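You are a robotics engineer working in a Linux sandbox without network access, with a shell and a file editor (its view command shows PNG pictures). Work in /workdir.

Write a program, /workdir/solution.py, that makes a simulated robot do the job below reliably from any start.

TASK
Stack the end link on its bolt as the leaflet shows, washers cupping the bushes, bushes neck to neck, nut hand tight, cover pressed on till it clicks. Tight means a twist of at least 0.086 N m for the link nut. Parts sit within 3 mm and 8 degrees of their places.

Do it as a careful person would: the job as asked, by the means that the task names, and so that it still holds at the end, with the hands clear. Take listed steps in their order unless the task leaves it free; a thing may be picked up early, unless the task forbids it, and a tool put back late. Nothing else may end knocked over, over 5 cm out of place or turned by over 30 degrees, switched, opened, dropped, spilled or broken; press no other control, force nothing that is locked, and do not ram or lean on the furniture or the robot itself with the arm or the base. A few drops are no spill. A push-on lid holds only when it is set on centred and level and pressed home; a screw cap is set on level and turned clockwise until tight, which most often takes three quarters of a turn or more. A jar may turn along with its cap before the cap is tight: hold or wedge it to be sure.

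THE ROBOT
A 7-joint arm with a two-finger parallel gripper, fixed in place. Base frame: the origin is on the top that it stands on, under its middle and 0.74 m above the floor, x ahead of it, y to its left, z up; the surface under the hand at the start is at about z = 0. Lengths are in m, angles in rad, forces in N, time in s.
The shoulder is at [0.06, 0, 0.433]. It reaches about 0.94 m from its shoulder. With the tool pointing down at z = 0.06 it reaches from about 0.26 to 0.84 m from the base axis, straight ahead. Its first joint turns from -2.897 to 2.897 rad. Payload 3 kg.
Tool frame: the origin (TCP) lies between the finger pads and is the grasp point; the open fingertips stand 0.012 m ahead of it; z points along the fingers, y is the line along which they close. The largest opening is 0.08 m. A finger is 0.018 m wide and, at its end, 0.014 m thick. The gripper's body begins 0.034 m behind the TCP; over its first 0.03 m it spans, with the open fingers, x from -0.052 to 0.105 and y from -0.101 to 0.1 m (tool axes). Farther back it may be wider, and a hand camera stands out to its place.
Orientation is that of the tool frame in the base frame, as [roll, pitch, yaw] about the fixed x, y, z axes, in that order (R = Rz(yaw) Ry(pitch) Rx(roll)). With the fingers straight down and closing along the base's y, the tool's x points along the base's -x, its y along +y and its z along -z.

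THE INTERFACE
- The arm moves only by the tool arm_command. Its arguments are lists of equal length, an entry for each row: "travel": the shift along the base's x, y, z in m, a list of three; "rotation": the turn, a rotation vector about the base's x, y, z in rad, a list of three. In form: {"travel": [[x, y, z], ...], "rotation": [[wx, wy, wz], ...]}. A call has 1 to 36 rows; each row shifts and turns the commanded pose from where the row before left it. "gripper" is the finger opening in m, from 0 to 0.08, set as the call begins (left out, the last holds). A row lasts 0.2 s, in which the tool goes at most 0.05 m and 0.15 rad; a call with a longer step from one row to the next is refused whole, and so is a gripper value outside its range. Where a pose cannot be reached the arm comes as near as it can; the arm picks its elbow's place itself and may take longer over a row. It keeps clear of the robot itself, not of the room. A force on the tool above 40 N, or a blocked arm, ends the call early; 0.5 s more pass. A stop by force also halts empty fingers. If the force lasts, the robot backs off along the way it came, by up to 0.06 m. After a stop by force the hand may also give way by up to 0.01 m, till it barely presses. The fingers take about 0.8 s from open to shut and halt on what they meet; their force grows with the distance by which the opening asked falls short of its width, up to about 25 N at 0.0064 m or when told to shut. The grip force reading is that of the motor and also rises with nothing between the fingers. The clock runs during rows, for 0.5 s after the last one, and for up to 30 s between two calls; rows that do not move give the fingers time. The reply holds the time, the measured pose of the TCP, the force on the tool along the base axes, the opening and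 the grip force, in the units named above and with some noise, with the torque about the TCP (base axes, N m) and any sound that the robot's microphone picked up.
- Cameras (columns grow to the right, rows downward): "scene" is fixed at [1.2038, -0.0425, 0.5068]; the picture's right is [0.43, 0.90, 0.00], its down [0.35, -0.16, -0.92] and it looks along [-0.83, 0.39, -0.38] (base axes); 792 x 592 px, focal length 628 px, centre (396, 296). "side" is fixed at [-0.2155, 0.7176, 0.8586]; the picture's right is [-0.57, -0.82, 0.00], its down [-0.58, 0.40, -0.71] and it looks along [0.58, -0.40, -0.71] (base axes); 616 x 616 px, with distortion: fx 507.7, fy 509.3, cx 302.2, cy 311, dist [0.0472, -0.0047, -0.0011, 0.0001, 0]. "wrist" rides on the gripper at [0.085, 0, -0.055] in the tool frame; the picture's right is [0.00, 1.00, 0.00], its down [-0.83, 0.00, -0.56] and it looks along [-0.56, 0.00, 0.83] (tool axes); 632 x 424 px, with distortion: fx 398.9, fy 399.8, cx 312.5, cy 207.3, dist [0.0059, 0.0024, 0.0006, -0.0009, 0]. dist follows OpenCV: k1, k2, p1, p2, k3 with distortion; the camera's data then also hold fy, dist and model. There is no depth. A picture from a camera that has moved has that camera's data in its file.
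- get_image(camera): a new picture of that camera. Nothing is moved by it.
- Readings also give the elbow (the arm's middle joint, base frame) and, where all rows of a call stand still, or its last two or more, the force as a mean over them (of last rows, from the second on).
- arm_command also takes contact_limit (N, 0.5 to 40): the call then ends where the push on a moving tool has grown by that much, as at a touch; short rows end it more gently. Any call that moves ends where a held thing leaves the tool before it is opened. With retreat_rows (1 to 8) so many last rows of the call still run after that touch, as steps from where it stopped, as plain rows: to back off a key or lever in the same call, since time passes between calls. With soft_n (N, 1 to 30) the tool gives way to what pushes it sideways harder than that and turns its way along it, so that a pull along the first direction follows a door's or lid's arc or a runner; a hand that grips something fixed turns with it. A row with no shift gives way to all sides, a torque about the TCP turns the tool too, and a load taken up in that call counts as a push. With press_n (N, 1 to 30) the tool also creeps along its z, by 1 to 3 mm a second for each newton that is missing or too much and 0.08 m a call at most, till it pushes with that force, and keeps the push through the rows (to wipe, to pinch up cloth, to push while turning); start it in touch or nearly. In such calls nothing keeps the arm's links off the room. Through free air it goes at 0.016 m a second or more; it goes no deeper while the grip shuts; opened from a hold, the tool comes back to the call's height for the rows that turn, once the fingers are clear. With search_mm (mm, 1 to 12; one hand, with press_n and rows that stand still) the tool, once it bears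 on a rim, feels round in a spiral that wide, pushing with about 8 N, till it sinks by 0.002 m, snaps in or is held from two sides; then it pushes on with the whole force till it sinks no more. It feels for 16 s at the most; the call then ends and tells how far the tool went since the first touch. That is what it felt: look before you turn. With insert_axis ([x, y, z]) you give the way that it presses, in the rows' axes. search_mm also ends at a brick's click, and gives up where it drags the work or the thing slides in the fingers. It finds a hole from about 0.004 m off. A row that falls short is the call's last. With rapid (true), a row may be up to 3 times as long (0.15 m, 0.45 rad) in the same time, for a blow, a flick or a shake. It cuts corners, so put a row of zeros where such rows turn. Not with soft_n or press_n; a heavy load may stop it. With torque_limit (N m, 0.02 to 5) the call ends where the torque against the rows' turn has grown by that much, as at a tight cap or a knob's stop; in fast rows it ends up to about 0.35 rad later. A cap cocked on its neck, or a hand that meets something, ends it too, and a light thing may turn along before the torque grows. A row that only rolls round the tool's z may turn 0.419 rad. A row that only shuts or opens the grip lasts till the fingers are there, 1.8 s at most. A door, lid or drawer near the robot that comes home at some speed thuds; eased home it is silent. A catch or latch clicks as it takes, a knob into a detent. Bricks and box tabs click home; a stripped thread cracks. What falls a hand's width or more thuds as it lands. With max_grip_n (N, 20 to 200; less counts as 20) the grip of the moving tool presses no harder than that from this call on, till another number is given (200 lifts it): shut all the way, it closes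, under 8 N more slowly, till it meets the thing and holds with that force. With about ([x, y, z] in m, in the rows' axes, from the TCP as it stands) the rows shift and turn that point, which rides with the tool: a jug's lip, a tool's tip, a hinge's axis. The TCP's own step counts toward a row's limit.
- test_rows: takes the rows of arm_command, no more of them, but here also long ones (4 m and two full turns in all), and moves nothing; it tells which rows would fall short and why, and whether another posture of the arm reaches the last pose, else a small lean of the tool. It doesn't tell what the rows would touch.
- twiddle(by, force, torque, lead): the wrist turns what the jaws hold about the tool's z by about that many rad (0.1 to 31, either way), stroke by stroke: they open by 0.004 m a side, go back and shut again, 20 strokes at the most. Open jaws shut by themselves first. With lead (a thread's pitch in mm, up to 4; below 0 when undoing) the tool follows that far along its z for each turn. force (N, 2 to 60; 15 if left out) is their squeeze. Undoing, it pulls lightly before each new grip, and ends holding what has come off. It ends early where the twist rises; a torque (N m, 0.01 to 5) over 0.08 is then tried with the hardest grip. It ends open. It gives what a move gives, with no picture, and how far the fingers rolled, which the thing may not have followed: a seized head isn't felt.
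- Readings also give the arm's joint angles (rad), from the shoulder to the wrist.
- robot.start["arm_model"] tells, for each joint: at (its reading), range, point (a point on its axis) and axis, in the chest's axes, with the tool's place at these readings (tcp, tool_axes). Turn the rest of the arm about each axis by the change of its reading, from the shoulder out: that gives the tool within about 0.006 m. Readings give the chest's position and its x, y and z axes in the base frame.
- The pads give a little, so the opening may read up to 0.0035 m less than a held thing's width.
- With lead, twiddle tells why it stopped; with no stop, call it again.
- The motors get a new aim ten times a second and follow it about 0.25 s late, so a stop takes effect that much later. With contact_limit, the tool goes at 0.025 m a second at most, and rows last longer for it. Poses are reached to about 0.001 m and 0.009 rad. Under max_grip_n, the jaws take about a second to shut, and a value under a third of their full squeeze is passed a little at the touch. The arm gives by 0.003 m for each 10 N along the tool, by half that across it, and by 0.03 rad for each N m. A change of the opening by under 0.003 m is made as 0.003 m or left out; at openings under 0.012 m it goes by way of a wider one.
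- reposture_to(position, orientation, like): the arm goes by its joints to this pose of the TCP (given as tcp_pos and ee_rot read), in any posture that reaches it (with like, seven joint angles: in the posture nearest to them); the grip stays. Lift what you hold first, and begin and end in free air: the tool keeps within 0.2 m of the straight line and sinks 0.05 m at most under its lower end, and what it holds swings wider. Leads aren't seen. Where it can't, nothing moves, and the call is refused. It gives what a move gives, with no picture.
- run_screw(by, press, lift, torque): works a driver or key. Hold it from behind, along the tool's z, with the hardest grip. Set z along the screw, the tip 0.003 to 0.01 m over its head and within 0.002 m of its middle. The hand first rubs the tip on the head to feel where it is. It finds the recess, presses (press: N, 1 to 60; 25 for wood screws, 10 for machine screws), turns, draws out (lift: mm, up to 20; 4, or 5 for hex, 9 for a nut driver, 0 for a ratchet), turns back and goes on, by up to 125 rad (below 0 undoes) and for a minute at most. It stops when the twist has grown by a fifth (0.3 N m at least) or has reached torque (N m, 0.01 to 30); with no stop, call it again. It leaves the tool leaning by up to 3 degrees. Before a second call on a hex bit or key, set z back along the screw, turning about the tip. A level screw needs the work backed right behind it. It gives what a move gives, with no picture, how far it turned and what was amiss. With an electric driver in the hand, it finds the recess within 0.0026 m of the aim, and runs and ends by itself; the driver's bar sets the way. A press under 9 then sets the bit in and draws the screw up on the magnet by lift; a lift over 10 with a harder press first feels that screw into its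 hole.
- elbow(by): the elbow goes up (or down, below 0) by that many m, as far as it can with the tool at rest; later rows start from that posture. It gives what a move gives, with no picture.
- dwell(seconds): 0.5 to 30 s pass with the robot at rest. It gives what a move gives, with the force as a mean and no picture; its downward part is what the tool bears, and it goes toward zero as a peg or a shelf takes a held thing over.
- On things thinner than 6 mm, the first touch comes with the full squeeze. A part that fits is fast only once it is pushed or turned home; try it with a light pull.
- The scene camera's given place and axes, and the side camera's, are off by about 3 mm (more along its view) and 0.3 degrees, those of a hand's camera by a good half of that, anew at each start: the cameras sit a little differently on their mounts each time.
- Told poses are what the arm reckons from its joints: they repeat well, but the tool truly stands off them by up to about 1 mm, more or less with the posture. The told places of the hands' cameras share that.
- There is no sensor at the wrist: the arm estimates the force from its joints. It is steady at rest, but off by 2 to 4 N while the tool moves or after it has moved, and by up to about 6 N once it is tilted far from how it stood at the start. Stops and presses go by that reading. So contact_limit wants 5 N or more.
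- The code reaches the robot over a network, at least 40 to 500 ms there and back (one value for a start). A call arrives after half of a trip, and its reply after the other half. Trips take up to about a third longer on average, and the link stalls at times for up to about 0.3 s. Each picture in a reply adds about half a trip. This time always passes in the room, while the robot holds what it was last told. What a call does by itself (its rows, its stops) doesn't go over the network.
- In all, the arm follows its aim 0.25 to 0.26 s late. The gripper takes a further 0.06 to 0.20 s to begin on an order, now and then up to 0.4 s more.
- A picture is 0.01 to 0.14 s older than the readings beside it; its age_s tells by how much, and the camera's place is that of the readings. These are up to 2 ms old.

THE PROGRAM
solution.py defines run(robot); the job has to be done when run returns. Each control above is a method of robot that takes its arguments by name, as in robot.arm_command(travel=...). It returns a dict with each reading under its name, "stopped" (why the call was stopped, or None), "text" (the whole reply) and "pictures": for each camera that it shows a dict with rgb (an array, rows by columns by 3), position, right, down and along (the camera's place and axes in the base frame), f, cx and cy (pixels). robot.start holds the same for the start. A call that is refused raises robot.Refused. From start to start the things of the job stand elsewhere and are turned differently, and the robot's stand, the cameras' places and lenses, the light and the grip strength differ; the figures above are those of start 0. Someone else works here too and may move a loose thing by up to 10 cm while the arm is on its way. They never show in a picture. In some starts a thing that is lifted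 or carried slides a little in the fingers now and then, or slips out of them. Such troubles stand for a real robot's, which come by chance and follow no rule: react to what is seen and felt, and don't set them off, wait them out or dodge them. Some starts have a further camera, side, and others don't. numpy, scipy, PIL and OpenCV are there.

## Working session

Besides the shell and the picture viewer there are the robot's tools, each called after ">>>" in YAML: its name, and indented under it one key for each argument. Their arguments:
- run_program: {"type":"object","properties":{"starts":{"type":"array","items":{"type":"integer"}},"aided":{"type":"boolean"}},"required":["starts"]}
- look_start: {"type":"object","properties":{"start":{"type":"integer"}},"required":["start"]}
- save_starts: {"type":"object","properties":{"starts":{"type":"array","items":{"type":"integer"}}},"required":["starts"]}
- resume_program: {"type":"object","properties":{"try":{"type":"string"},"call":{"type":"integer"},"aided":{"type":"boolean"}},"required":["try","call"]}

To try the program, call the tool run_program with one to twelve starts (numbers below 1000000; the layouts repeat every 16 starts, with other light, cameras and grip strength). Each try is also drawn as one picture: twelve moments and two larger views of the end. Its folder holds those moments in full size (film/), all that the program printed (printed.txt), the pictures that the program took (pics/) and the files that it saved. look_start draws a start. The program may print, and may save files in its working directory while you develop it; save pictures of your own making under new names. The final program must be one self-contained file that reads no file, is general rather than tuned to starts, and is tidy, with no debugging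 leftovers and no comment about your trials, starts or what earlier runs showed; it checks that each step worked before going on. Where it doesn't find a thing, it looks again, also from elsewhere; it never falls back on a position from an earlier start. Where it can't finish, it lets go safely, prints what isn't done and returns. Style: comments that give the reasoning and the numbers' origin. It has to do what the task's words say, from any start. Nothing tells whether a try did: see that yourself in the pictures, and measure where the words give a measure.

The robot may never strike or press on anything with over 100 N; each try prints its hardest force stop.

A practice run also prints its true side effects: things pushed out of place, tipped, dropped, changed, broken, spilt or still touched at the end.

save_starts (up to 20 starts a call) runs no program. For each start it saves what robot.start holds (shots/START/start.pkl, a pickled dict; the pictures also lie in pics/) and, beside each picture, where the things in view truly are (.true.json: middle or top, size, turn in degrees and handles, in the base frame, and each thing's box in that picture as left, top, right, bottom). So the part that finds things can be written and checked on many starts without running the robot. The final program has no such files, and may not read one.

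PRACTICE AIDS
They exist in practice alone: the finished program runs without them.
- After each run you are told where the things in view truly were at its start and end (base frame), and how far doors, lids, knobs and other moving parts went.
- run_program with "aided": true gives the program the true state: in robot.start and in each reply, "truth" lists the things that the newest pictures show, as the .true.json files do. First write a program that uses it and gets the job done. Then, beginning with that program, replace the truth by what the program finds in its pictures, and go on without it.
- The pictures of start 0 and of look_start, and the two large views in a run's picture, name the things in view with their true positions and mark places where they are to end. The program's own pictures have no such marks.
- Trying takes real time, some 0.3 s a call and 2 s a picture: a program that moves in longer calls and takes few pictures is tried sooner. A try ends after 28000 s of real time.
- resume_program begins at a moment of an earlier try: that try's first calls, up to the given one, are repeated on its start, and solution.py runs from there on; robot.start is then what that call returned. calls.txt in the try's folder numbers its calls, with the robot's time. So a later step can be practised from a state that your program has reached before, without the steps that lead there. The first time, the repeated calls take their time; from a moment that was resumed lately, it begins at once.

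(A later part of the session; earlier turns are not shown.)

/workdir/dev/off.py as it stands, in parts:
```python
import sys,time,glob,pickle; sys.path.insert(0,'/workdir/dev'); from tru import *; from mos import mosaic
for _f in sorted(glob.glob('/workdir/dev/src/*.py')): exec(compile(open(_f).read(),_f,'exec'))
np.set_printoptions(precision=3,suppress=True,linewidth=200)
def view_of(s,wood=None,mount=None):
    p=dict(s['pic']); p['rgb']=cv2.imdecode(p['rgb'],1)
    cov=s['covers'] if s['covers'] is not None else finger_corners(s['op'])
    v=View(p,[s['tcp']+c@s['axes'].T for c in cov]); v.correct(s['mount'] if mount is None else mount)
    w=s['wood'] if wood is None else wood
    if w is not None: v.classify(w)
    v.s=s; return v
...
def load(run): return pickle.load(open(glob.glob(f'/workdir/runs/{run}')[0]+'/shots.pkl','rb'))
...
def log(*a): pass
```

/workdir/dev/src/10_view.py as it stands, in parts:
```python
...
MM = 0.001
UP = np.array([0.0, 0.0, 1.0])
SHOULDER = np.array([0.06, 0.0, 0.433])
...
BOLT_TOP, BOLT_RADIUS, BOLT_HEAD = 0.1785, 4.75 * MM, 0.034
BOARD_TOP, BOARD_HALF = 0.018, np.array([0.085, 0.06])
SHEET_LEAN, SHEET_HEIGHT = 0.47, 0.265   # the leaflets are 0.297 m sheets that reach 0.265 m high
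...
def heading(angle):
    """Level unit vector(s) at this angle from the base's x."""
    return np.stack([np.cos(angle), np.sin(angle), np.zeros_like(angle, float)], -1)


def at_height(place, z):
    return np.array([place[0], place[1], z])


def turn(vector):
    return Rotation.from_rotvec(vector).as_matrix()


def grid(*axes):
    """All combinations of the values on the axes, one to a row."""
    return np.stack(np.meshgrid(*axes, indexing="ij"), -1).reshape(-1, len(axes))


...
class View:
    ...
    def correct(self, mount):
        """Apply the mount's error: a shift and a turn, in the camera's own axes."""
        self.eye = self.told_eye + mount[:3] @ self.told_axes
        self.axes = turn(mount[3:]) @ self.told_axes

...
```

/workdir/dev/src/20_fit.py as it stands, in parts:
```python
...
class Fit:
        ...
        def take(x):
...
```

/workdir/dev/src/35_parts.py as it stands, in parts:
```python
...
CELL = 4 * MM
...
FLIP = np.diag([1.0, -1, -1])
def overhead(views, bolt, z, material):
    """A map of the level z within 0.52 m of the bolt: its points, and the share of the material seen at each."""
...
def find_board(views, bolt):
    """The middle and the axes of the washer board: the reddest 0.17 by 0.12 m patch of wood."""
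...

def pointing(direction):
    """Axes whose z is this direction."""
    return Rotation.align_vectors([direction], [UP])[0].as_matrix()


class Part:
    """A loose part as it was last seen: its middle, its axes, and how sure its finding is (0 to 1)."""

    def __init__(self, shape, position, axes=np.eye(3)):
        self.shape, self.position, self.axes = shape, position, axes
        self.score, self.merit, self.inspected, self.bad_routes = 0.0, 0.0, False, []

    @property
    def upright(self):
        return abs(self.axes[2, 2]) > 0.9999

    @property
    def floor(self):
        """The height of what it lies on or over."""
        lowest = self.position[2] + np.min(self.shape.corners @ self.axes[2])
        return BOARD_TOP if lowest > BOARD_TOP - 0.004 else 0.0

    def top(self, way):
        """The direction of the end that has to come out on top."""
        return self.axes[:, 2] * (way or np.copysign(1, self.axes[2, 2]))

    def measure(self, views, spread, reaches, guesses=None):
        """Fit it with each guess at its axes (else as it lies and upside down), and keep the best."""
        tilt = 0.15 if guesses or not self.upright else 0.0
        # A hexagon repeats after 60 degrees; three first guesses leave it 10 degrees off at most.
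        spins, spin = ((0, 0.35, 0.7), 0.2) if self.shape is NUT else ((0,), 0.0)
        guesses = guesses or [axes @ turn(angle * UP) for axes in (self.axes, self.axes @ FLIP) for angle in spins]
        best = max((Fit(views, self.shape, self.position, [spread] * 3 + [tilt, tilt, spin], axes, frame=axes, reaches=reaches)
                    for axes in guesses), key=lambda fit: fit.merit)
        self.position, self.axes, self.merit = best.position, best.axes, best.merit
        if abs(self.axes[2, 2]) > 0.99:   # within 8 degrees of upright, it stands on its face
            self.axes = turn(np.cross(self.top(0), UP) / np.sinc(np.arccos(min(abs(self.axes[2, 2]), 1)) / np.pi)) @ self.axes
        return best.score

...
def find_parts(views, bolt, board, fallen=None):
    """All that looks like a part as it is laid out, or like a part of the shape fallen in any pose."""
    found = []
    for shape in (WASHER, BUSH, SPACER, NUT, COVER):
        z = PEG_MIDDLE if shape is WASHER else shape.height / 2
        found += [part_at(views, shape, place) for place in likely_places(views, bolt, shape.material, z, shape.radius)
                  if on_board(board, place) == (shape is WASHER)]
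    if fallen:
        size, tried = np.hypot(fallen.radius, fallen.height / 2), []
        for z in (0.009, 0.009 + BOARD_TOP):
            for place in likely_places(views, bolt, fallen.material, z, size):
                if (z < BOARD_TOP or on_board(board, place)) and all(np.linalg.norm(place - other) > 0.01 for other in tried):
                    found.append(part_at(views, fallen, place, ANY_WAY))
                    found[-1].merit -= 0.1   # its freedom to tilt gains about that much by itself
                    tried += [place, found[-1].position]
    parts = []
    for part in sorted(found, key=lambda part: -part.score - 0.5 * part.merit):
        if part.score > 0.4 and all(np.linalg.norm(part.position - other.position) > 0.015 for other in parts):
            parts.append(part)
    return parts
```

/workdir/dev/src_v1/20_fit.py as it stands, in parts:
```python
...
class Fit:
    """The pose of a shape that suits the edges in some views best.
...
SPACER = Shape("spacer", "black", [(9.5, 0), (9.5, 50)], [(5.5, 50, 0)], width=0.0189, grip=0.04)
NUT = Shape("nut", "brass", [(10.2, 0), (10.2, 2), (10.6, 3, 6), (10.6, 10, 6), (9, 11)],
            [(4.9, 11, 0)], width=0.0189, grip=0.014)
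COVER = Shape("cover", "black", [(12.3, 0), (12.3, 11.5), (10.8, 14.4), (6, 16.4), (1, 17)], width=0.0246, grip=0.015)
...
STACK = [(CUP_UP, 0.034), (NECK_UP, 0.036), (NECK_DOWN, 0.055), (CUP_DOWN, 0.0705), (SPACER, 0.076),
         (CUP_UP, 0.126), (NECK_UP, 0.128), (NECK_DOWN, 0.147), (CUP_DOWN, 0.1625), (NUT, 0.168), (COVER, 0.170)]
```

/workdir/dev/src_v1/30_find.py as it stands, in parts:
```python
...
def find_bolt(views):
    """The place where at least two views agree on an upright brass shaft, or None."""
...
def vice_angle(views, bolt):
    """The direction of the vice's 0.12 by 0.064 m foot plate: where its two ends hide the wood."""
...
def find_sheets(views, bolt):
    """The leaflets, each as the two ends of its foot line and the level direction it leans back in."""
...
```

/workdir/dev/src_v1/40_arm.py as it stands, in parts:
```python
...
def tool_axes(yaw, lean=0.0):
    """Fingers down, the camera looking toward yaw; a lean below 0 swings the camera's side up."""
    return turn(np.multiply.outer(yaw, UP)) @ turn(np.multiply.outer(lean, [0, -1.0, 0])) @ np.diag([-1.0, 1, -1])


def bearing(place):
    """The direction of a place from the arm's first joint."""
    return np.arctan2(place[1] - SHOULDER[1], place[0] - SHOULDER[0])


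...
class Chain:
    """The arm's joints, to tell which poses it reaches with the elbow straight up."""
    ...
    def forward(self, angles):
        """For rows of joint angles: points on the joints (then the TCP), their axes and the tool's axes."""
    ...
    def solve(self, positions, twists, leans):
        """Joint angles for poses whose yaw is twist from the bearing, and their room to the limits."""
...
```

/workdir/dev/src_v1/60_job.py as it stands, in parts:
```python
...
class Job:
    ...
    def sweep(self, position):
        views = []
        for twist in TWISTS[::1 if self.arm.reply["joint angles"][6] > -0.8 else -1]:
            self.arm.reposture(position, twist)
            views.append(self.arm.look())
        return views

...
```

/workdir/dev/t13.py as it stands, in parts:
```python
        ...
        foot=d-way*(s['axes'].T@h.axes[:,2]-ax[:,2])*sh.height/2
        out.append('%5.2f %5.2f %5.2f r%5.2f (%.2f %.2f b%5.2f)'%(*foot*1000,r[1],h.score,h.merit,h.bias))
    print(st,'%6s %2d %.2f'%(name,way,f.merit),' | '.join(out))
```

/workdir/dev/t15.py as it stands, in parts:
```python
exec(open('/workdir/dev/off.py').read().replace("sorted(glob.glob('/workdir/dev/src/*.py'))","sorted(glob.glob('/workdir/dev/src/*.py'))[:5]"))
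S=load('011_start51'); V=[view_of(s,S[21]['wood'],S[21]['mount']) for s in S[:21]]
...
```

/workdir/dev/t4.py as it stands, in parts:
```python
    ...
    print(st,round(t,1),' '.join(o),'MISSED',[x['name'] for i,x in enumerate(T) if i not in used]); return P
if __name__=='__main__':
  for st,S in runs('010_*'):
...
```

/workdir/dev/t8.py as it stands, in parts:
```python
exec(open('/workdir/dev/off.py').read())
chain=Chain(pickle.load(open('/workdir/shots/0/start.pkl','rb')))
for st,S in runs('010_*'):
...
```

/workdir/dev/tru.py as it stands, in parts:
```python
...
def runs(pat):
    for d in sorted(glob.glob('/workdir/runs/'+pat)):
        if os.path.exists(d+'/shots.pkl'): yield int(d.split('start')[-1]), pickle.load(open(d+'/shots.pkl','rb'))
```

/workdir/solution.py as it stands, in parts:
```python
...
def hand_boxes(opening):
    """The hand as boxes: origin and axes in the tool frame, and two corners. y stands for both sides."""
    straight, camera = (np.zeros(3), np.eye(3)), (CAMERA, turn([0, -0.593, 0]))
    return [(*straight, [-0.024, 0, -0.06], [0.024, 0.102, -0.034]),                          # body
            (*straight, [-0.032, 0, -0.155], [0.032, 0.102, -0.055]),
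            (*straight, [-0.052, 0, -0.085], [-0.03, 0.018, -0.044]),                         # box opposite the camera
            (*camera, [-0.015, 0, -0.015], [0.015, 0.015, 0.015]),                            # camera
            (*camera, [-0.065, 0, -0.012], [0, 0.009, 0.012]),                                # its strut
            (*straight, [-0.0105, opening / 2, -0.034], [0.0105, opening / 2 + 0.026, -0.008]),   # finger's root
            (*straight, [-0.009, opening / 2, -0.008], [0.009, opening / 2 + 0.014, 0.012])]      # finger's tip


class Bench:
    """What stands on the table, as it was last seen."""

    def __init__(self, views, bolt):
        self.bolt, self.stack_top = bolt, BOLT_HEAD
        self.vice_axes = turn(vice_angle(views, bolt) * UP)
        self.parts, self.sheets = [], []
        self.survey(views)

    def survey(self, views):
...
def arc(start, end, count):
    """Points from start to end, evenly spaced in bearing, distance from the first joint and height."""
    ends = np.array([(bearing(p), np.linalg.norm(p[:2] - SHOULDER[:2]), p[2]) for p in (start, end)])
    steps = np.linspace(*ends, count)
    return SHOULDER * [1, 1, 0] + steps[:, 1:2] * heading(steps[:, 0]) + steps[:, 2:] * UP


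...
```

```bash
cd /workdir; cat > dev/src/50_plan.py <<'E'


# ---------------------------------------------------------------- the table and the hand's way over it

CAMERA = np.array([0.085, 0, -0.055])
HUB = 0.36       # the hand turns at this height over the bolt; even 0.05 m lower it clears the leaflets
TRANSIT = 0.25   # the spacer, which hangs lowest, passes 0.03 m over the bolt
HOVER = 0.10     # the last stretch of a route comes straight down from this far over its goal
PLAY = 0.011     # the fingers come down this much wider than the part
TWISTS = np.arange(-1.8, 3.46, 0.1)   # the hand's yaw from its bearing, within the last joint's range


def hand_boxes(opening):
    """The hand as boxes: origin and axes in the tool frame, and two corners. y stands for both sides."""
    straight, camera = (np.zeros(3), np.eye(3)), (CAMERA, turn([0, -0.593, 0]))
    return [(*straight, [-0.024, 0, -0.06], [0.024, 0.102, -0.034]),                          # body
            (*straight, [-0.032, 0, -0.155], [0.032, 0.102, -0.055]),
            (*straight, [-0.052, 0, -0.085], [-0.03, 0.018, -0.044]),                         # box opposite the camera
            (*camera, [-0.015, 0, -0.015], [0.015, 0.015, 0.015]),                            # camera
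            (*camera, [-0.065, 0, -0.012], [0, 0.009, 0.012]),                                # its strut
            (*straight, [-0.0105, opening / 2, -0.034], [0.0105, opening / 2 + 0.026, -0.008]),   # finger's root
            (*straight, [-0.009, opening / 2, -0.008], [0.009, opening / 2 + 0.014, 0.012])]      # finger's tip


def hang(leans, boxes):
    """How far these of the hand's boxes reach below the TCP."""
    corners = np.concatenate([origin + grid(*zip(low, high)) @ frame.T for origin, frame, low, high in hand_boxes(0)[boxes]])
    return -(tool_axes(0.0, leans)[..., 2, :] @ corners.T).min(-1)


BODY, FINGERTIP = slice(0, 5), slice(6, 7)


class Bench:
    """What stands on the table, as it was last seen."""

    def __init__(self, views, bolt):
        self.bolt, self.stack_top = bolt, BOLT_HEAD
        self.vice_axes = turn(vice_angle(views, bolt) * UP)
        self.wanted = [shape for shape, _, _ in STACK]
        self.parts, self.ghosts, self.sheets = [], [], []
        self.survey(views)

    def survey(self, views, fallen=None):
        self.board = find_board(views, self.bolt)
        self.table = overhead(views, self.bolt, 0.0, "wood")
        sheets = find_sheets(views, self.bolt)
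        self.sheets = sheets if len(sheets) >= len(self.sheets) else self.sheets + sheets
        self.update(views, fallen)
        log("survey", self.board[0], [np.round(s[:2], 3)[:, :2].tolist() for s in self.sheets])  #D
        for p in self.parts: log("   ", p.shape.name, p.position, p.axes[:, 2], "%.2f %.2f" % (p.score, p.merit))  #D

    def update(self, views, fallen=None):
        """Forget the parts whose places show bare, and take in those that the views show anew."""
        for p in self.parts: any(map(p.is_gone, views)) and log("gone", p.shape.name, p.position, "%.2f" % p.trust)  #D
        parts = [part for part in self.parts if not any(map(part.is_gone, views))]
        for new in find_parts(views, self.bolt, self.board, fallen):
            twins = [part for part in parts if np.linalg.norm(part.position - new.position) < 0.015]
            doubtful = len(views) == 1 or any(np.linalg.norm(new.position - ghost) < 0.015 for ghost in self.ghosts)
            if (new.trusted or not doubtful) and not any(twin.trusted or twin.trust > new.trust for twin in twins):
                parts = [part for part in parts if part not in twins] + [new]
                if len(views) == 1: log("new", new.shape.name, new.position, "%.2f %.2f" % (new.score, new.merit))  #D
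        self.parts = []
        for part in sorted(parts, key=lambda part: -part.trust):
            if part.trusted or sum(other.shape is part.shape for other in self.parts) < self.wanted.count(part.shape):
                self.parts.append(part)

    def forget(self, part):
        """A close look showed nothing there."""
        self.parts = [other for other in self.parts if other is not part]
        self.ghosts.append(part.position)

    def misses(self, shape):
        return sum(part.shape is shape and part.trusted for part in self.parts) < self.wanted.count(shape)

    def choose(self, shape, way):
        """The part to try next: a sure one, as near the right way up as may be, and near the bolt."""
        def rank(part):
            # A part that seemed upside down from afar is looked at closely before another is turned over.
            tilt = round(1 - part.top(way)[2])
            return not part.trusted, len(part.bad_routes) > 1, tilt, tilt * part.inspected, np.linalg.norm(part.position - self.bolt)

        return min((part for part in self.parts if part.shape is shape), key=rank, default=None)

    def free_places(self):
        """The dozen widest patches of bare table at an easy distance from the arm."""
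        points, wood = self.table
        bare = (wood > 0.7) & np.any(np.abs((points - self.board[0]) @ self.board[1])[..., :2] > BOARD_HALF, 2)
        width = CELL * cv2.distanceTransform(np.uint8(cv2.medianBlur(np.uint8(bare), 3)), cv2.DIST_L2, 3)
        for part in self.parts:
            width = np.minimum(width, np.linalg.norm(points - part.position, axis=2) - part.shape.radius)
        width[np.abs(np.linalg.norm(points[..., :2] - SHOULDER[:2], axis=2) - 0.55) > 0.17] = 0
        places, widths = [], []
        while len(places) < 12 and width.max() > 0.03:
            places.append(points.reshape(-1, 3)[np.argmax(width)])
            widths.append(width.max())
            width[np.linalg.norm(points - places[-1], axis=2) < 0.06] = 0
        return np.reshape(places, (-1, 3)), np.array(widths)

    def balls(self, target=None, stack_top=None):
        """All but the target part and what it lies on, as balls: rows of x, y, z and radius."""
        def span(half, step):
            return np.linspace(-half, half, int(2 * half / step) + 2)

        middle, axes = self.board
        groups = [(self.bolt + grid([0], [0], np.arange(0.04, BOLT_TOP, 0.004)), 0.005),
                  (self.bolt + grid([0], [0], np.arange(0.03, (stack_top or self.stack_top) - 0.004, 0.008)), 0.016),
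                  (self.bolt + grid(span(0.056, 0.006), span(0.028, 0.006), [0.006]) @ self.vice_axes.T, 0.005),
                  (self.bolt + grid(span(0.029, 0.007), span(0.02, 0.007), [0.018, 0.028]) @ self.vice_axes.T, 0.005),
                  (middle + grid(span(0.082, 0.01), span(0.057, 0.01), [-0.007]) @ axes.T, 0.008),
                  # The robot's own plate and base.
                  (grid(np.arange(-0.1, 0.135, 0.015), np.arange(-0.123, 0.21, 0.015), [0.087]), 0.014),
                  (grid([0.045], [0], np.arange(0.18, 0.44, 0.04)), 0.085)]
        pegs = middle + grid([-0.045, 0.045], [-0.032, 0.032], [0.012]) @ axes.T
        groups.append((pegs if target is None else pegs[np.linalg.norm(pegs - target.position, axis=1) > 0.02], 0.007))
        for start, end, back in self.sheets:
            # The face leans back; under its two edges the stand reaches 0.19 m behind the foot line.
            heights = np.linspace(0, SHEET_HEIGHT, 21)
            face = np.outer(heights, UP + back * np.tan(SHEET_LEAN))
            side = [z * UP + depth * back for z in heights for depth in np.arange(z * np.tan(SHEET_LEAN), 0.19 - 0.2 * z, 0.015)]
            feet = np.linspace(start, end, int(np.linalg.norm(end - start) / 0.015) + 2)
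            groups += [((feet[:, None] + face).reshape(-1, 3), 0.005), (start + side, 0.005), (end + side, 0.005)]
        groups += [(part.position + part.shape.corners[::6] @ part.axes.T, 0.002) for part in self.parts if part is not target]
        balls = np.concatenate([np.c_[points, np.full(len(points), radius)] for points, radius in groups])
        if target is None:
            return balls
        return balls[(balls[:, 2] + balls[:, 3] > target.floor + 0.002) | (np.linalg.norm(balls[:, :3] - target.position, axis=1) > 0.06)]


def arc(start, end, count):
    """Points from start to end, evenly spaced in bearing, distance from the first joint and height."""
    ends = np.array([(bearing(p), np.linalg.norm(p[:2] - SHOULDER[:2]), p[2]) for p in (start, end)])
    steps = np.linspace(*ends, count)
    return SHOULDER * [1, 1, 0] + steps[:, 1:2] * heading(steps[:, 0]) + steps[:, 2:] * UP


class Route:
    """The hand's poses from over the bolt to over a goal, with the clearance at each."""

    def __init__(self, goal, twist, leans, points, gaps):
        self.goal, self.twist, self.first_lean, self.lean, self.gaps = goal, twist, leans[0], leans[-1], gaps
        self.poses = list(zip(points, tool_axes(bearing(points.T) + twist, leans)))
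        self.axes = self.poses[-1][1]


class Planner:
    """Routes for a hand that is open for this shape, among these balls."""

    def __init__(self, chain, bolt, balls, shape):
        self.chain, self.bolt, self.balls, self.boxes = chain, bolt, balls, hand_boxes(shape.width + PLAY)

    def clearance(self, angles, positions, axes):
        """For each pose, the least gap between the hand, wrist or forearm and the balls."""
        flange, wrist = positions - 0.115 * axes[..., 2], positions - 0.215 * axes[..., 2]
        joints = self.chain.forward(angles)[0]
        # The hand spans 0.11 m; the forearm stands out farther, but only high up.
        middles = np.unique(np.round(np.r_[positions, wrist][:, :2] / 0.03), axis=0) * 0.03
        balls = self.balls[np.linalg.norm(self.balls[:, :2] - middles[:, None], axis=2).min(0) < 0.16 + self.balls[:, 3]]
        local = (balls[:, :3] - positions[:, None]) @ axes
        local[..., 1] = np.abs(local[..., 1])
        gaps = np.inf
        for origin, frame, low, high in self.boxes:
            inside = (local - origin) @ frame
            gaps = np.minimum(gaps, np.linalg.norm(inside - np.clip(inside, low, high), axis=2))
        sight = (positions, positions + axes @ CAMERA, 0.0)   # the camera has to see the grasp
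        for start, end, radius in ((flange, wrist, 0.047), (wrist, joints[:, 4], 0.06), (joints[:, 4], joints[:, 3], 0.06), sight):
            reach, length = balls[:, :3] - start[:, None], (end - start)[:, None]
            share = np.clip(np.sum(reach * length, 2) / np.sum(length ** 2, 2), 0, 1)
            gaps = np.minimum(gaps, np.linalg.norm(reach - share[..., None] * length, axis=2) - radius)
        return (gaps - balls[:, 3]).min(1, initial=1.0)

    def check(self, points, twists, leans):
        """The joints' room and the clearance at each of these poses."""
        twists, leans = np.broadcast_to(twists, len(points)), np.broadcast_to(leans, len(points))
        angles, room = self.chain.solve(points, twists, leans)
        room[points[:, 2] < hang(leans, BODY) + 0.003] = -1   # the table
        axes, gap, reached = tool_axes(bearing(points.T) + twists, leans), np.full(len(points), -1.0), np.nonzero(room > 0)[0]
        for first in range(0, len(reached), 60):   # in batches, to spare memory
            some = reached[first:first + 60]
            gap[some] = self.clearance(angles[some], points[some], axes[some])
        return room, gap

    def best(self, goals, twists, leans, cost):
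        """The route to the one of these poses that weighs cost, clearance and the joints' room best, or None."""
        goals, twists, leans, cost = (np.broadcast_to(values, (len(cost),) + shape)[np.isfinite(cost)]
                                      for values, shape in ((goals, (3,)), (twists, ()), (leans, ()), (cost, ())))
        if not len(cost):
            return None
        room, gap = self.check(goals, twists, leans)
        # 0.02 m of clearance is plenty, and so is 0.2 rad to a joint's limit.
        cost = cost + 3 * (1 - np.minimum(gap, 0.02) / 0.02) ** 2 + 4 * np.maximum(0.2 - room, 0)
        cost[(room < 0.04) | (gap < -0.002)] = np.inf
        for k in np.argsort(cost)[:min(np.isfinite(cost).sum(), 60)]:
            hover = goals[k] + HOVER * UP
            # Very near and very far places can't be reached at transit height, so the hand comes down to them
            # aslant. A steep lean can't be held all the way, and is taken up on that last stretch.
            first_lean = np.clip(leans[k], -0.8, 0.5)
            path_leans = np.r_[[first_lean] * 7, np.linspace(first_lean, leans[k], 7), [leans[k]] * 2]
            for limits in ((0, 1), (0.32, 0.76), (0.40, 0.70)):
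                gate = at_height(SHOULDER, TRANSIT) + np.clip(np.linalg.norm(hover[:2] - SHOULDER[:2]), *limits) * heading(bearing(hover))
                path = np.r_[arc(at_height(self.bolt, TRANSIT), gate, 8), np.linspace(gate, hover, 7)[1:],
                             np.linspace(hover, goals[k], 4)[1:3]]
                path_room, path_gap = self.check(path, twists[k], path_leans)
                if path_room.min() > 0.03 and path_gap.min() > min(gap[k], 0.01) - 0.002:
                    route = Route(goals[k], twists[k], path_leans[:-2], path[:-2], path_gap[:-2])
                    route.gap = gap[k]  #D
                    return route
        return None


def level_lean(top, way):
    """The hand's lean that stands a held part upright; top is its upper end's direction in the tool frame.

    Of the leans that do it, this is the one nearest to -0.3, the middle of those that the hand can take.
    """
    period = 2 * np.pi if way else np.pi
    return (np.arctan2(-top[..., 0], -top[..., 2]) + 0.3 + period / 2) % period - period / 2 - 0.3


def fits_bolt(shape, lean):
    """Whether the part can go on the bolt with the hand at this lean. The nut has to be turned there too."""
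    return np.abs(lean) < 0.55 if shape is NUT else np.abs(lean + 0.2) < 1.15


def put_down_lean(shape, level):
    """As near the level lean as the hand can go within 0.015 m of setting the part on the table.

    A washer won't stay on its edge, so it is let go from higher up to get it past that.
    """
    return np.clip(level, -1.5 if shape is WASHER else -1.1, 0.5)


def grasp_point(part, leans):
    """Where the TCP takes the part. The fingertips stay 3.3 mm over its floor, which clears the nut's flange."""
    point = part.position + part.shape.grip * part.axes[:, 2]
    return point + np.multiply.outer(np.maximum(part.floor + 3.3 * MM + hang(leans, FINGERTIP) - point[2], 0), UP)


def plan_grasp(chain, bench, part, way, current=None, stack_top=None):
    """The route to take a part by, with little lean and so that it can be stood upright; near the current one if any."""
    twists, leans = grid(TWISTS, np.r_[-9:7, 4.5] / 10).T
    axes = tool_axes(bearing(part.position) + twists, leans)
    # Its pose is sure only after a close look; till then it is taken to stand as it should.
    top = (part.top(way) if part.inspected else UP) @ axes
    level, askew = level_lean(top, way), np.abs(top[:, 1])   # the pads have to lie along its axis
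    if part.shape is NUT and part.upright:
        # The nut is taken across two flats, with the tool's x at a corner; the fingers turn it the last bit.
        corner = np.arctan2(part.axes[1, 0], part.axes[0, 0]) - bearing(part.position) - twists
        askew = np.abs((corner + np.pi / 6) % (np.pi / 3) - np.pi / 6)
    cost = np.abs(leans) + 0.2 * (leans != 0) + 4 * askew + 0.05 * np.abs(twists - 0.8)
    cost += np.where(fits_bolt(part.shape, level), 2 * np.maximum(np.abs(level + 0.15) - 0.65, 0),
                     3 + 6 * np.abs(level - put_down_lean(part.shape, level)))
    if current:
        cost -= (leans == current.lean) * (np.abs(twists - current.twist) < 0.55) * (1 - 0.5 * np.abs(twists - current.twist))
    cost[askew > 0.25] = np.inf
    for twist, lean in part.bad_routes:
        cost[(np.abs(twists - twist) < 0.4) & (np.abs(leans - lean) < 0.15)] = np.inf
    return Planner(chain, bench.bolt, bench.balls(part, stack_top), part.shape).best(grasp_point(part, leans), twists, leans, cost)


def plan_to_bolt(chain, bench, shape, lean, twist=0.8, sweep=0.0):
    """The route down onto the bolt, at this twist if it does well, with room to turn clockwise by sweep."""
    balls = bench.balls()
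    planner = Planner(chain, bench.bolt, balls[np.linalg.norm(balls[:, :2] - bench.bolt[:2], axis=1) > MM], shape)
    goal = at_height(bench.bolt, TRANSIT - HOVER)
    room, gap = planner.check(np.tile(goal, (len(TWISTS), 1)), TWISTS, lean)
    bad = (room < 0.1) | (gap < 0.01)
    blocked = [end - sweep < TWISTS[0] or bad[(TWISTS <= end) & (TWISTS >= end - sweep)].any() for end in TWISTS]
    return planner.best(goal, TWISTS, lean, np.where(blocked, np.inf, np.minimum(5 * np.abs(TWISTS - twist), 1) + 0.05 * np.abs(TWISTS - 0.8)))


def plan_put_down(chain, bench, shape, lean, height):
    """The route to let a part go over bare table, with the TCP this high if the hand can go so low."""
    places, widths = bench.free_places()
    index, twists = grid(range(len(places)), TWISTS[::2]).T
    places, widths = places[index.astype(int)], widths[index.astype(int)]
    goals = places + max(height, hang(lean, BODY) + 0.004, hang(lean, FINGERTIP) + MM) * UP
    # 0.08 m is room enough to roll; nearer the bolt it is seen and reached better.
    cost = 30 * np.maximum(0.08 - widths, 0) + 2 * np.linalg.norm(places - bench.bolt, axis=1)
    return Planner(chain, bench.bolt, bench.balls(), shape).best(goals, twists, lean, cost)
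E
python3 - <<'E'
p='/workdir/dev/src/35_parts.py'; s=open(p).read()
s=s.replace('''def pointing(direction):
    """Axes whose z is this direction."""
    return Rotation.align_vectors([direction], [UP])[0].as_matrix()


''','''def swing(start, end):
    """The shortest turn that takes one direction to another."""
    axis = np.cross(start, end)
    return turn(axis * np.arctan2(np.linalg.norm(axis), start @ end) / max(np.linalg.norm(axis), 1e-9))


''')
s=s.replace('''    """A loose part as it was last seen: its middle, its axes, and how sure its finding is (0 to 1)."""''','''    """A loose part as it was last seen: its middle, its axes, its blob's score and its fit's merit."""''')
s=s.replace('''    @property
    def upright(self):''','''    @property
    def trust(self):
        return self.score + 0.5 * self.merit

    @property
    def trusted(self):
        """Real parts come to 1.35 or more; shadows and the vice's corners to 1.1 at most."""
        return self.trust > 1.25

    @property
    def upright(self):''')
s=s.replace('''        """The height of what it lies on or over."""
        lowest = self.position[2] + np.min(self.shape.corners @ self.axes[2])
        return BOARD_TOP if lowest > BOARD_TOP - 0.004 else 0.0
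''','''        """The height of what it lies on or over: the board, the vice's plate or the table."""
        lowest = self.position[2] + np.min(self.shape.corners @ self.axes[2])
        return next((z for z in (BOARD_TOP, 0.01) if z < lowest + 0.004), 0.0)
''')
s=s.replace('''            self.axes = turn(np.cross(self.top(0), UP) / np.sinc(np.arccos(min(abs(self.axes[2, 2]), 1)) / np.pi)) @ self.axes
''','''            self.axes = swing(self.top(0), UP) @ self.axes
        if self.shape is SPACER and self.axes[2, 2] < 0:   # its ends are alike, and it is gripped at the upper one
            self.axes = self.axes @ FLIP
''')
s=s.replace('''    for part in sorted(found, key=lambda part: -part.score - 0.5 * part.merit):
        if part.score > 0.4 and all(''','''    for part in sorted(found, key=lambda part: -part.trust):
        loose = part.position[2] < 0.05 and np.linalg.norm(part.position[:2] - bolt[:2]) > 0.025
        if loose and part.score > 0.4 and all(''')
open(p,'w').write(s)
E
cat > dev/t16.py <<'E'
exec(open('/workdir/dev/off.py').read().replace("sorted(glob.glob('/workdir/dev/src/*.py'))","sorted(glob.glob('/workdir/dev/src/*.py'))[:6]"))
import os
def benches():
    if os.path.exists('/workdir/dev/benches.pkl'):
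        for st,d in pickle.load(open('/workdir/dev/benches.pkl','rb')):
            B=Bench.__new__(Bench); B.__dict__.update(d); SH={s.name:s for s in (WASHER,BUSH,SPACER,NUT,COVER)}
            B.wanted=[s for s,_,_ in STACK]; P=[]
            for n,pos,ax,sc,me in B.parts: p=Part(SH[n],pos,ax); p.score,p.merit=sc,me; P.append(p)
            B.parts=P; yield st,B
        return
    out=[]
    for st,S in runs('010_*'):
        V=[view_of(s,S[-1]['wood']) for s in S]; b=find_bolt(V[:14])
        f=Fit(V[7:],BOLT,at_height(b,BOLT_TOP/2),[.005,.005,.001,0,0,0],mount_spread=[.002]*3+[.0035]*3,reaches=(14,8,5,3,2))
        for v in V: v.correct(f.mount)
        B=Bench(V[:14]+V[18:],at_height(f.position,0)); out.append((st,B))
    for st,S in runs('011_*'):
        V=[view_of(s,S[21]['wood'],S[21]['mount']) for s in S[:21]]; out.append((st,Bench(V,at_height(find_bolt(V[7:]),0))))
    pickle.dump([(st,dict(B.__dict__,wanted=None,parts=[(p.shape.name,p.position,p.axes,p.score,p.merit) for p in B.parts])) for st,B in out],open('/workdir/dev/benches.pkl','wb'))
    yield from out
chain=Chain(pickle.load(open('/workdir/shots/0/start.pkl','rb')))
if __name__=='__main__':
  for st,B in benches():
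    o=[]; t=time.time()
    for shape,way,seat in STACK:
        p=B.choose(shape,way); r=plan_grasp(chain,B,p,way)
        if r is None: o.append(shape.name[0]+':NONE')
        else:
            q=plan_to_bolt(chain,B,shape,r.lean,r.twist,3.2*(shape is NUT))
            o.append('%s:%.1f/%.1f/%d'%(shape.name[0],r.twist,r.lean,1000*min(r.gap,.099))+('X' if q is None else '' if abs(q.twist-r.twist)<.05 else '>%.1f'%q.twist))
        B.parts.remove(p); B.stack_top=seat+shape.height
    print(st,'%.0fs'%(time.time()-t),*o,flush=True)
E
time python3 dev/t16.py
```

```text
32 4s w:0.5/0.0/18 b:0.5/0.0/10 b:0.8/0.2/18 w:1.1/0.0/19 s:0.8/0.0/49 w:0.2/0.0/17 b:1.1/0.0/18 b:0.8/0.0/71 w:0.8/0.0/19 n:0.7/0.0/54>1.4 c:0.8/0.0/80
34 4s w:1.1/0.0/17 b:1.2/0.0/20 b:0.8/0.0/31 w:1.7/0.0/20 s:0.8/0.0/21 w:1.0/0.0/19 b:2.1/0.0/19 b:0.8/0.0/19 w:1.3/0.0/18 n:2.0/0.0/19 c:0.8/-0.1/29
35 3s w:1.8/0.0/19 b:0.6/0.0/16 b:0.8/-0.1/18 w:0.3/0.0/19 s:0.8/0.0/52 w:0.2/0.0/17 b:0.7/0.0/19 b:0.3/0.3/99 w:1.5/0.0/19 n:1.4/0.0/54 c:-1.0/-0.4/6
36 3s w:0.8/0.0/19 b:2.4/0.2/18 b:0.6/0.0/23 w:0.2/0.0/18 s:0.8/0.0/39 w:3.0/-0.4/11>2.9 b:0.3/0.0/25 b:0.8/0.0/57 w:2.7/-0.4/20 n:1.4/0.0/24 c:1.3/0.0/22
37 4s w:0.2/0.0/18 b:1.3/0.2/1 b:0.6/0.0/20 w:0.3/0.0/17 s:1.0/0.0/20 w:0.5/0.0/16 b:0.8/0.0/39 b:0.8/0.0/29 w:0.5/0.0/19 n:-0.8/0.1/2>1.4 c:0.8/0.0/99
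39 4s w:1.2/0.0/17 b:1.0/0.0/19 b:0.3/-0.1/42 w:0.7/0.0/17 s:0.8/0.0/24 w:1.2/0.0/17 b:0.8/-0.2/27 b:0.8/-0.1/25 w:0.8/0.0/17 n:0.3/-0.2/27>1.4 c:2.1/-0.1/0
40 3s w:0.8/0.0/16 b:1.5/0.0/21 b:0.8/0.0/19 w:0.4/0.0/19 s:-0.1/0.0/20 w:0.8/0.0/18 b:3.4/0.5/18 b:0.8/0.0/71 w:0.7/0.0/18 n:0.5/0.0/25>1.4 c:0.8/0.0/71
41 4s w:0.9/0.0/17 b:2.9/0.3/11 b:-0.1/0.0/20 w:0.4/0.0/18 s:0.8/0.0/54 w:1.6/0.0/16 b:1.2/0.0/25 b:0.8/0.0/26 w:1.7/0.0/19 n:3.3/-0.3/15>1.4 c:0.8/0.0/55
42 6s w:0.6/0.0/18 b:0.8/0.0/29 b:0.5/-0.2/19 w:1.0/-0.1/18 s:0.0/0.0/19 w:0.1/-0.1/18 b:0.8/0.0/24 b:0.8/0.0/75 w:2.1/-0.2/16 n:1.4/0.0/16 c:0.0/0.5/46
43 4s w:1.5/0.0/16 b:-0.6/0.0/21 b:0.8/0.0/35 w:0.8/0.0/18 s:1.2/0.0/21 w:0.4/0.0/17 b:0.8/0.0/40 b:-1.3/-0.2/19 w:1.4/0.0/16 n:0.2/0.0/37>1.4 c:0.9/-0.2/20
45 4s w:-0.1/0.0/18 b:1.0/0.0/22 b:2.6/-0.1/5 w:2.7/0.0/14 s:0.8/0.0/16 w:2.7/0.0/18 b:0.8/0.0/31 b:0.8/0.0/86 w:0.5/0.0/19 n:0.5/0.0/27>1.4 c:0.8/0.0/99
47 5s w:1.1/0.0/17 b:1.6/0.0/19 b:0.4/0.0/22 w:1.0/0.0/18 s:0.2/-0.1/16 w:0.8/0.0/16 b:0.8/-0.1/35 b:0.8/0.0/27 w:-0.1/0.0/18 n:1.8/0.0/14 c:0.8/0.0/61
48 4s w:0.2/0.0/17 b:0.5/0.0/9 b:0.8/0.2/18 w:1.3/0.0/17 s:0.8/0.0/49 w:0.2/0.0/17 b:1.1/0.0/17 b:0.8/0.0/70 w:0.8/0.0/19 n:0.7/0.0/55>1.4 c:0.8/0.0/79
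51 3s w:2.3/0.0/18 b:0.6/0.0/15 b:0.8/-0.1/18 w:0.0/0.0/17 s:0.8/0.0/53 w:-0.1/0.0/16 b:0.7/0.0/18 b:0.4/0.3/99 w:0.3/0.0/18 n:0.3/0.0/23>1.4 c:-1.0/-0.8/7
53 4s w:0.9/0.0/16 b:1.3/0.2/3 b:0.6/0.0/20 w:0.7/0.0/18 s:1.0/0.0/20 w:0.7/0.0/16 b:0.8/0.0/40 b:0.8/0.0/32 w:1.0/0.0/19 n:-0.6/0.1/1>1.4 c:0.8/0.0/99
55 4s w:2.0/0.0/19 b:1.0/0.0/19 b:0.7/-0.1/18 w:0.7/0.0/19 s:0.8/0.0/24 w:1.0/0.0/18 b:0.8/-0.2/27 b:0.8/-0.1/29 w:1.0/0.0/19 n:0.8/-0.1/38>1.4 c:2.1/-0.1/0
real	2m42.498s
user	2m47.186s
sys	0m1.432s
```

```bash
cd /workdir; cat > dev/t17.py <<'E'
exec(open('/workdir/dev/t16.py').read().split("if __name__")[0])
for st,B in benches():
    if st not in (55,51,53): continue
    p=B.choose(COVER if st!=53 else NUT,1); print(st,B.bolt,p.position,np.linalg.norm((p.position-B.bolt)[:2]),[np.round(s[:2],3)[:,:2].tolist() for s in B.sheets])
    B.parts=[p]
    for top in (0.034,0.179):
        tw,le=grid(TWISTS,np.r_[-9:7]/10).T
        pl=Planner(chain,B.bolt,B.balls(p,top),p.shape); room,gap=pl.check(grasp_point(p,le),tw,le)
        gap[room<0.04]=-1
        print(top,[(round(tw[k],1),le[k],round(gap[k]*1000),round(room[k],2)) for k in np.argsort(-gap)[:8]])
        r=plan_grasp(chain,B,p,1,None,top); print(r.twist,r.lean,r.gap,r.gaps)
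E
python3 dev/t17.py 2>&1 | sed 's/np.float64//g'
```

```text
51 [ 0.499 -0.261  0.   ] [ 0.54  -0.312  0.008] 0.06524671101003396 [[[0.595, -0.065], [0.175, -0.065]], [[0.814, -0.041], [0.66, -0.041]]]
0.034 [((-1.0), (-0.9), 8, (0.54)), ((-1.0), (-0.8), 7, (0.61)), ((-1.0), (-0.7), 7, (0.66)), ((-0.9), (-0.9), 6, (0.51)), ((-1.0), (-0.6), 6, (0.71)), ((-0.9), (-0.8), 6, (0.58)), ((-1.1), (-0.9), 6, (0.57)), ((-1.1), (-0.8), 6, (0.63))]
-0.9999999999999993 -0.3 0.005445685235122548 [0.058 0.057 0.058 0.06  0.062 0.064 0.067 0.071 0.054 0.04  0.035 0.035 0.033 0.022]
0.179 [((-1.0), (-0.9), 8, (0.54)), ((-1.0), (-0.8), 7, (0.61)), ((-1.0), (-0.7), 7, (0.66)), ((-0.9), (-0.9), 6, (0.51)), ((-1.0), (-0.6), 6, (0.71)), ((-0.9), (-0.8), 6, (0.58)), ((-1.1), (-0.9), 6, (0.57)), ((-1.1), (-0.8), 6, (0.63))]
-0.9999999999999993 -0.8 0.007440590876626096 [0.048 0.047 0.047 0.048 0.051 0.054 0.058 0.063 0.047 0.032 0.022 0.021 0.021 0.021]
53 [0.499 0.241 0.   ] [0.656 0.467 0.004] 0.2754676434320395 [[[0.539, 0.421], [0.117, 0.414]], [[0.901, 0.337], [0.715, 0.33]]]
0.034 [((-1.2), (0.3), 5, (0.41)), ((-1.1), (0.2), 4, (0.41)), ((-1.2), (0.2), 3, (0.4)), ((-1.3), (0.3), 2, (0.39)), ((-0.6), (0.1), 1, (0.41)), ((-1.1), (0.1), 1, (0.39)), ((-0.8), (0.1), 1, (0.41)), ((-0.5), (0.1), 1, (0.42))]
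-0.599999999999999 0.1 0.0010962318496655398 [0.058 0.058 0.075 0.104 0.09  0.07  0.04  0.03  0.008 0.002 0.002 0.001 0.001 0.002]
0.179 [((-1.2), (0.3), 5, (0.41)), ((-1.1), (0.2), 4, (0.41)), ((-1.2), (0.2), 3, (0.4)), ((-1.3), (0.3), 2, (0.39)), ((-0.6), (0.1), 1, (0.41)), ((-1.1), (0.1), 1, (0.39)), ((-0.8), (0.1), 1, (0.41)), ((-0.5), (0.1), 1, (0.42))]
-0.599999999999999 0.1 0.0010962318496655398 [0.049 0.049 0.066 0.094 0.09  0.07  0.04  0.03  0.008 0.002 0.002 0.001 0.001 0.002]
55 [0.451 0.041 0.   ] [0.44  0.093 0.007] 0.05313915421354135 [[[0.526, -0.181], [0.828, 0.11]], [[0.345, -0.359], [0.481, -0.244]]]
0.034 [((2.1), (-0.9), 4, (0.64)), ((2.1), (-0.8), 4, (0.63)), ((2.1), (-0.7), 4, (0.63)), ((2.1), (-0.6), 3, (0.64)), ((2.0), (-0.8), 2, (0.65)), ((2.0), (-0.9), 2, (0.67)), ((2.0), (-0.7), 2, (0.65)), ((2.1), (-0.5), 2, (0.66))]
-0.9999999999999993 0.0 0.001139154213541352 [0.06  0.059 0.058 0.058 0.059 0.061 0.064 0.066 0.048 0.034 0.03  0.022 0.008 0.007]
0.179 [((2.1), (-0.9), 4, (0.64)), ((2.0), (-0.9), 2, (0.67)), ((2.2), (-0.8), 2, (0.61)), ((2.2), (-0.9), 1, (0.62)), ((2.2), (-0.6), 1, (0.63)), ((2.2), (-0.7), 1, (0.62)), ((2.2), (-0.5), 0, (0.65)), ((2.1), (-0.1), 0, (0.37))]
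2.100000000000003 -0.1 0.0003182250140613685 [0.05  0.05  0.05  0.05  0.051 0.053 0.055 0.058 0.039 0.025 0.019 0.017 0.009 0.002]
```

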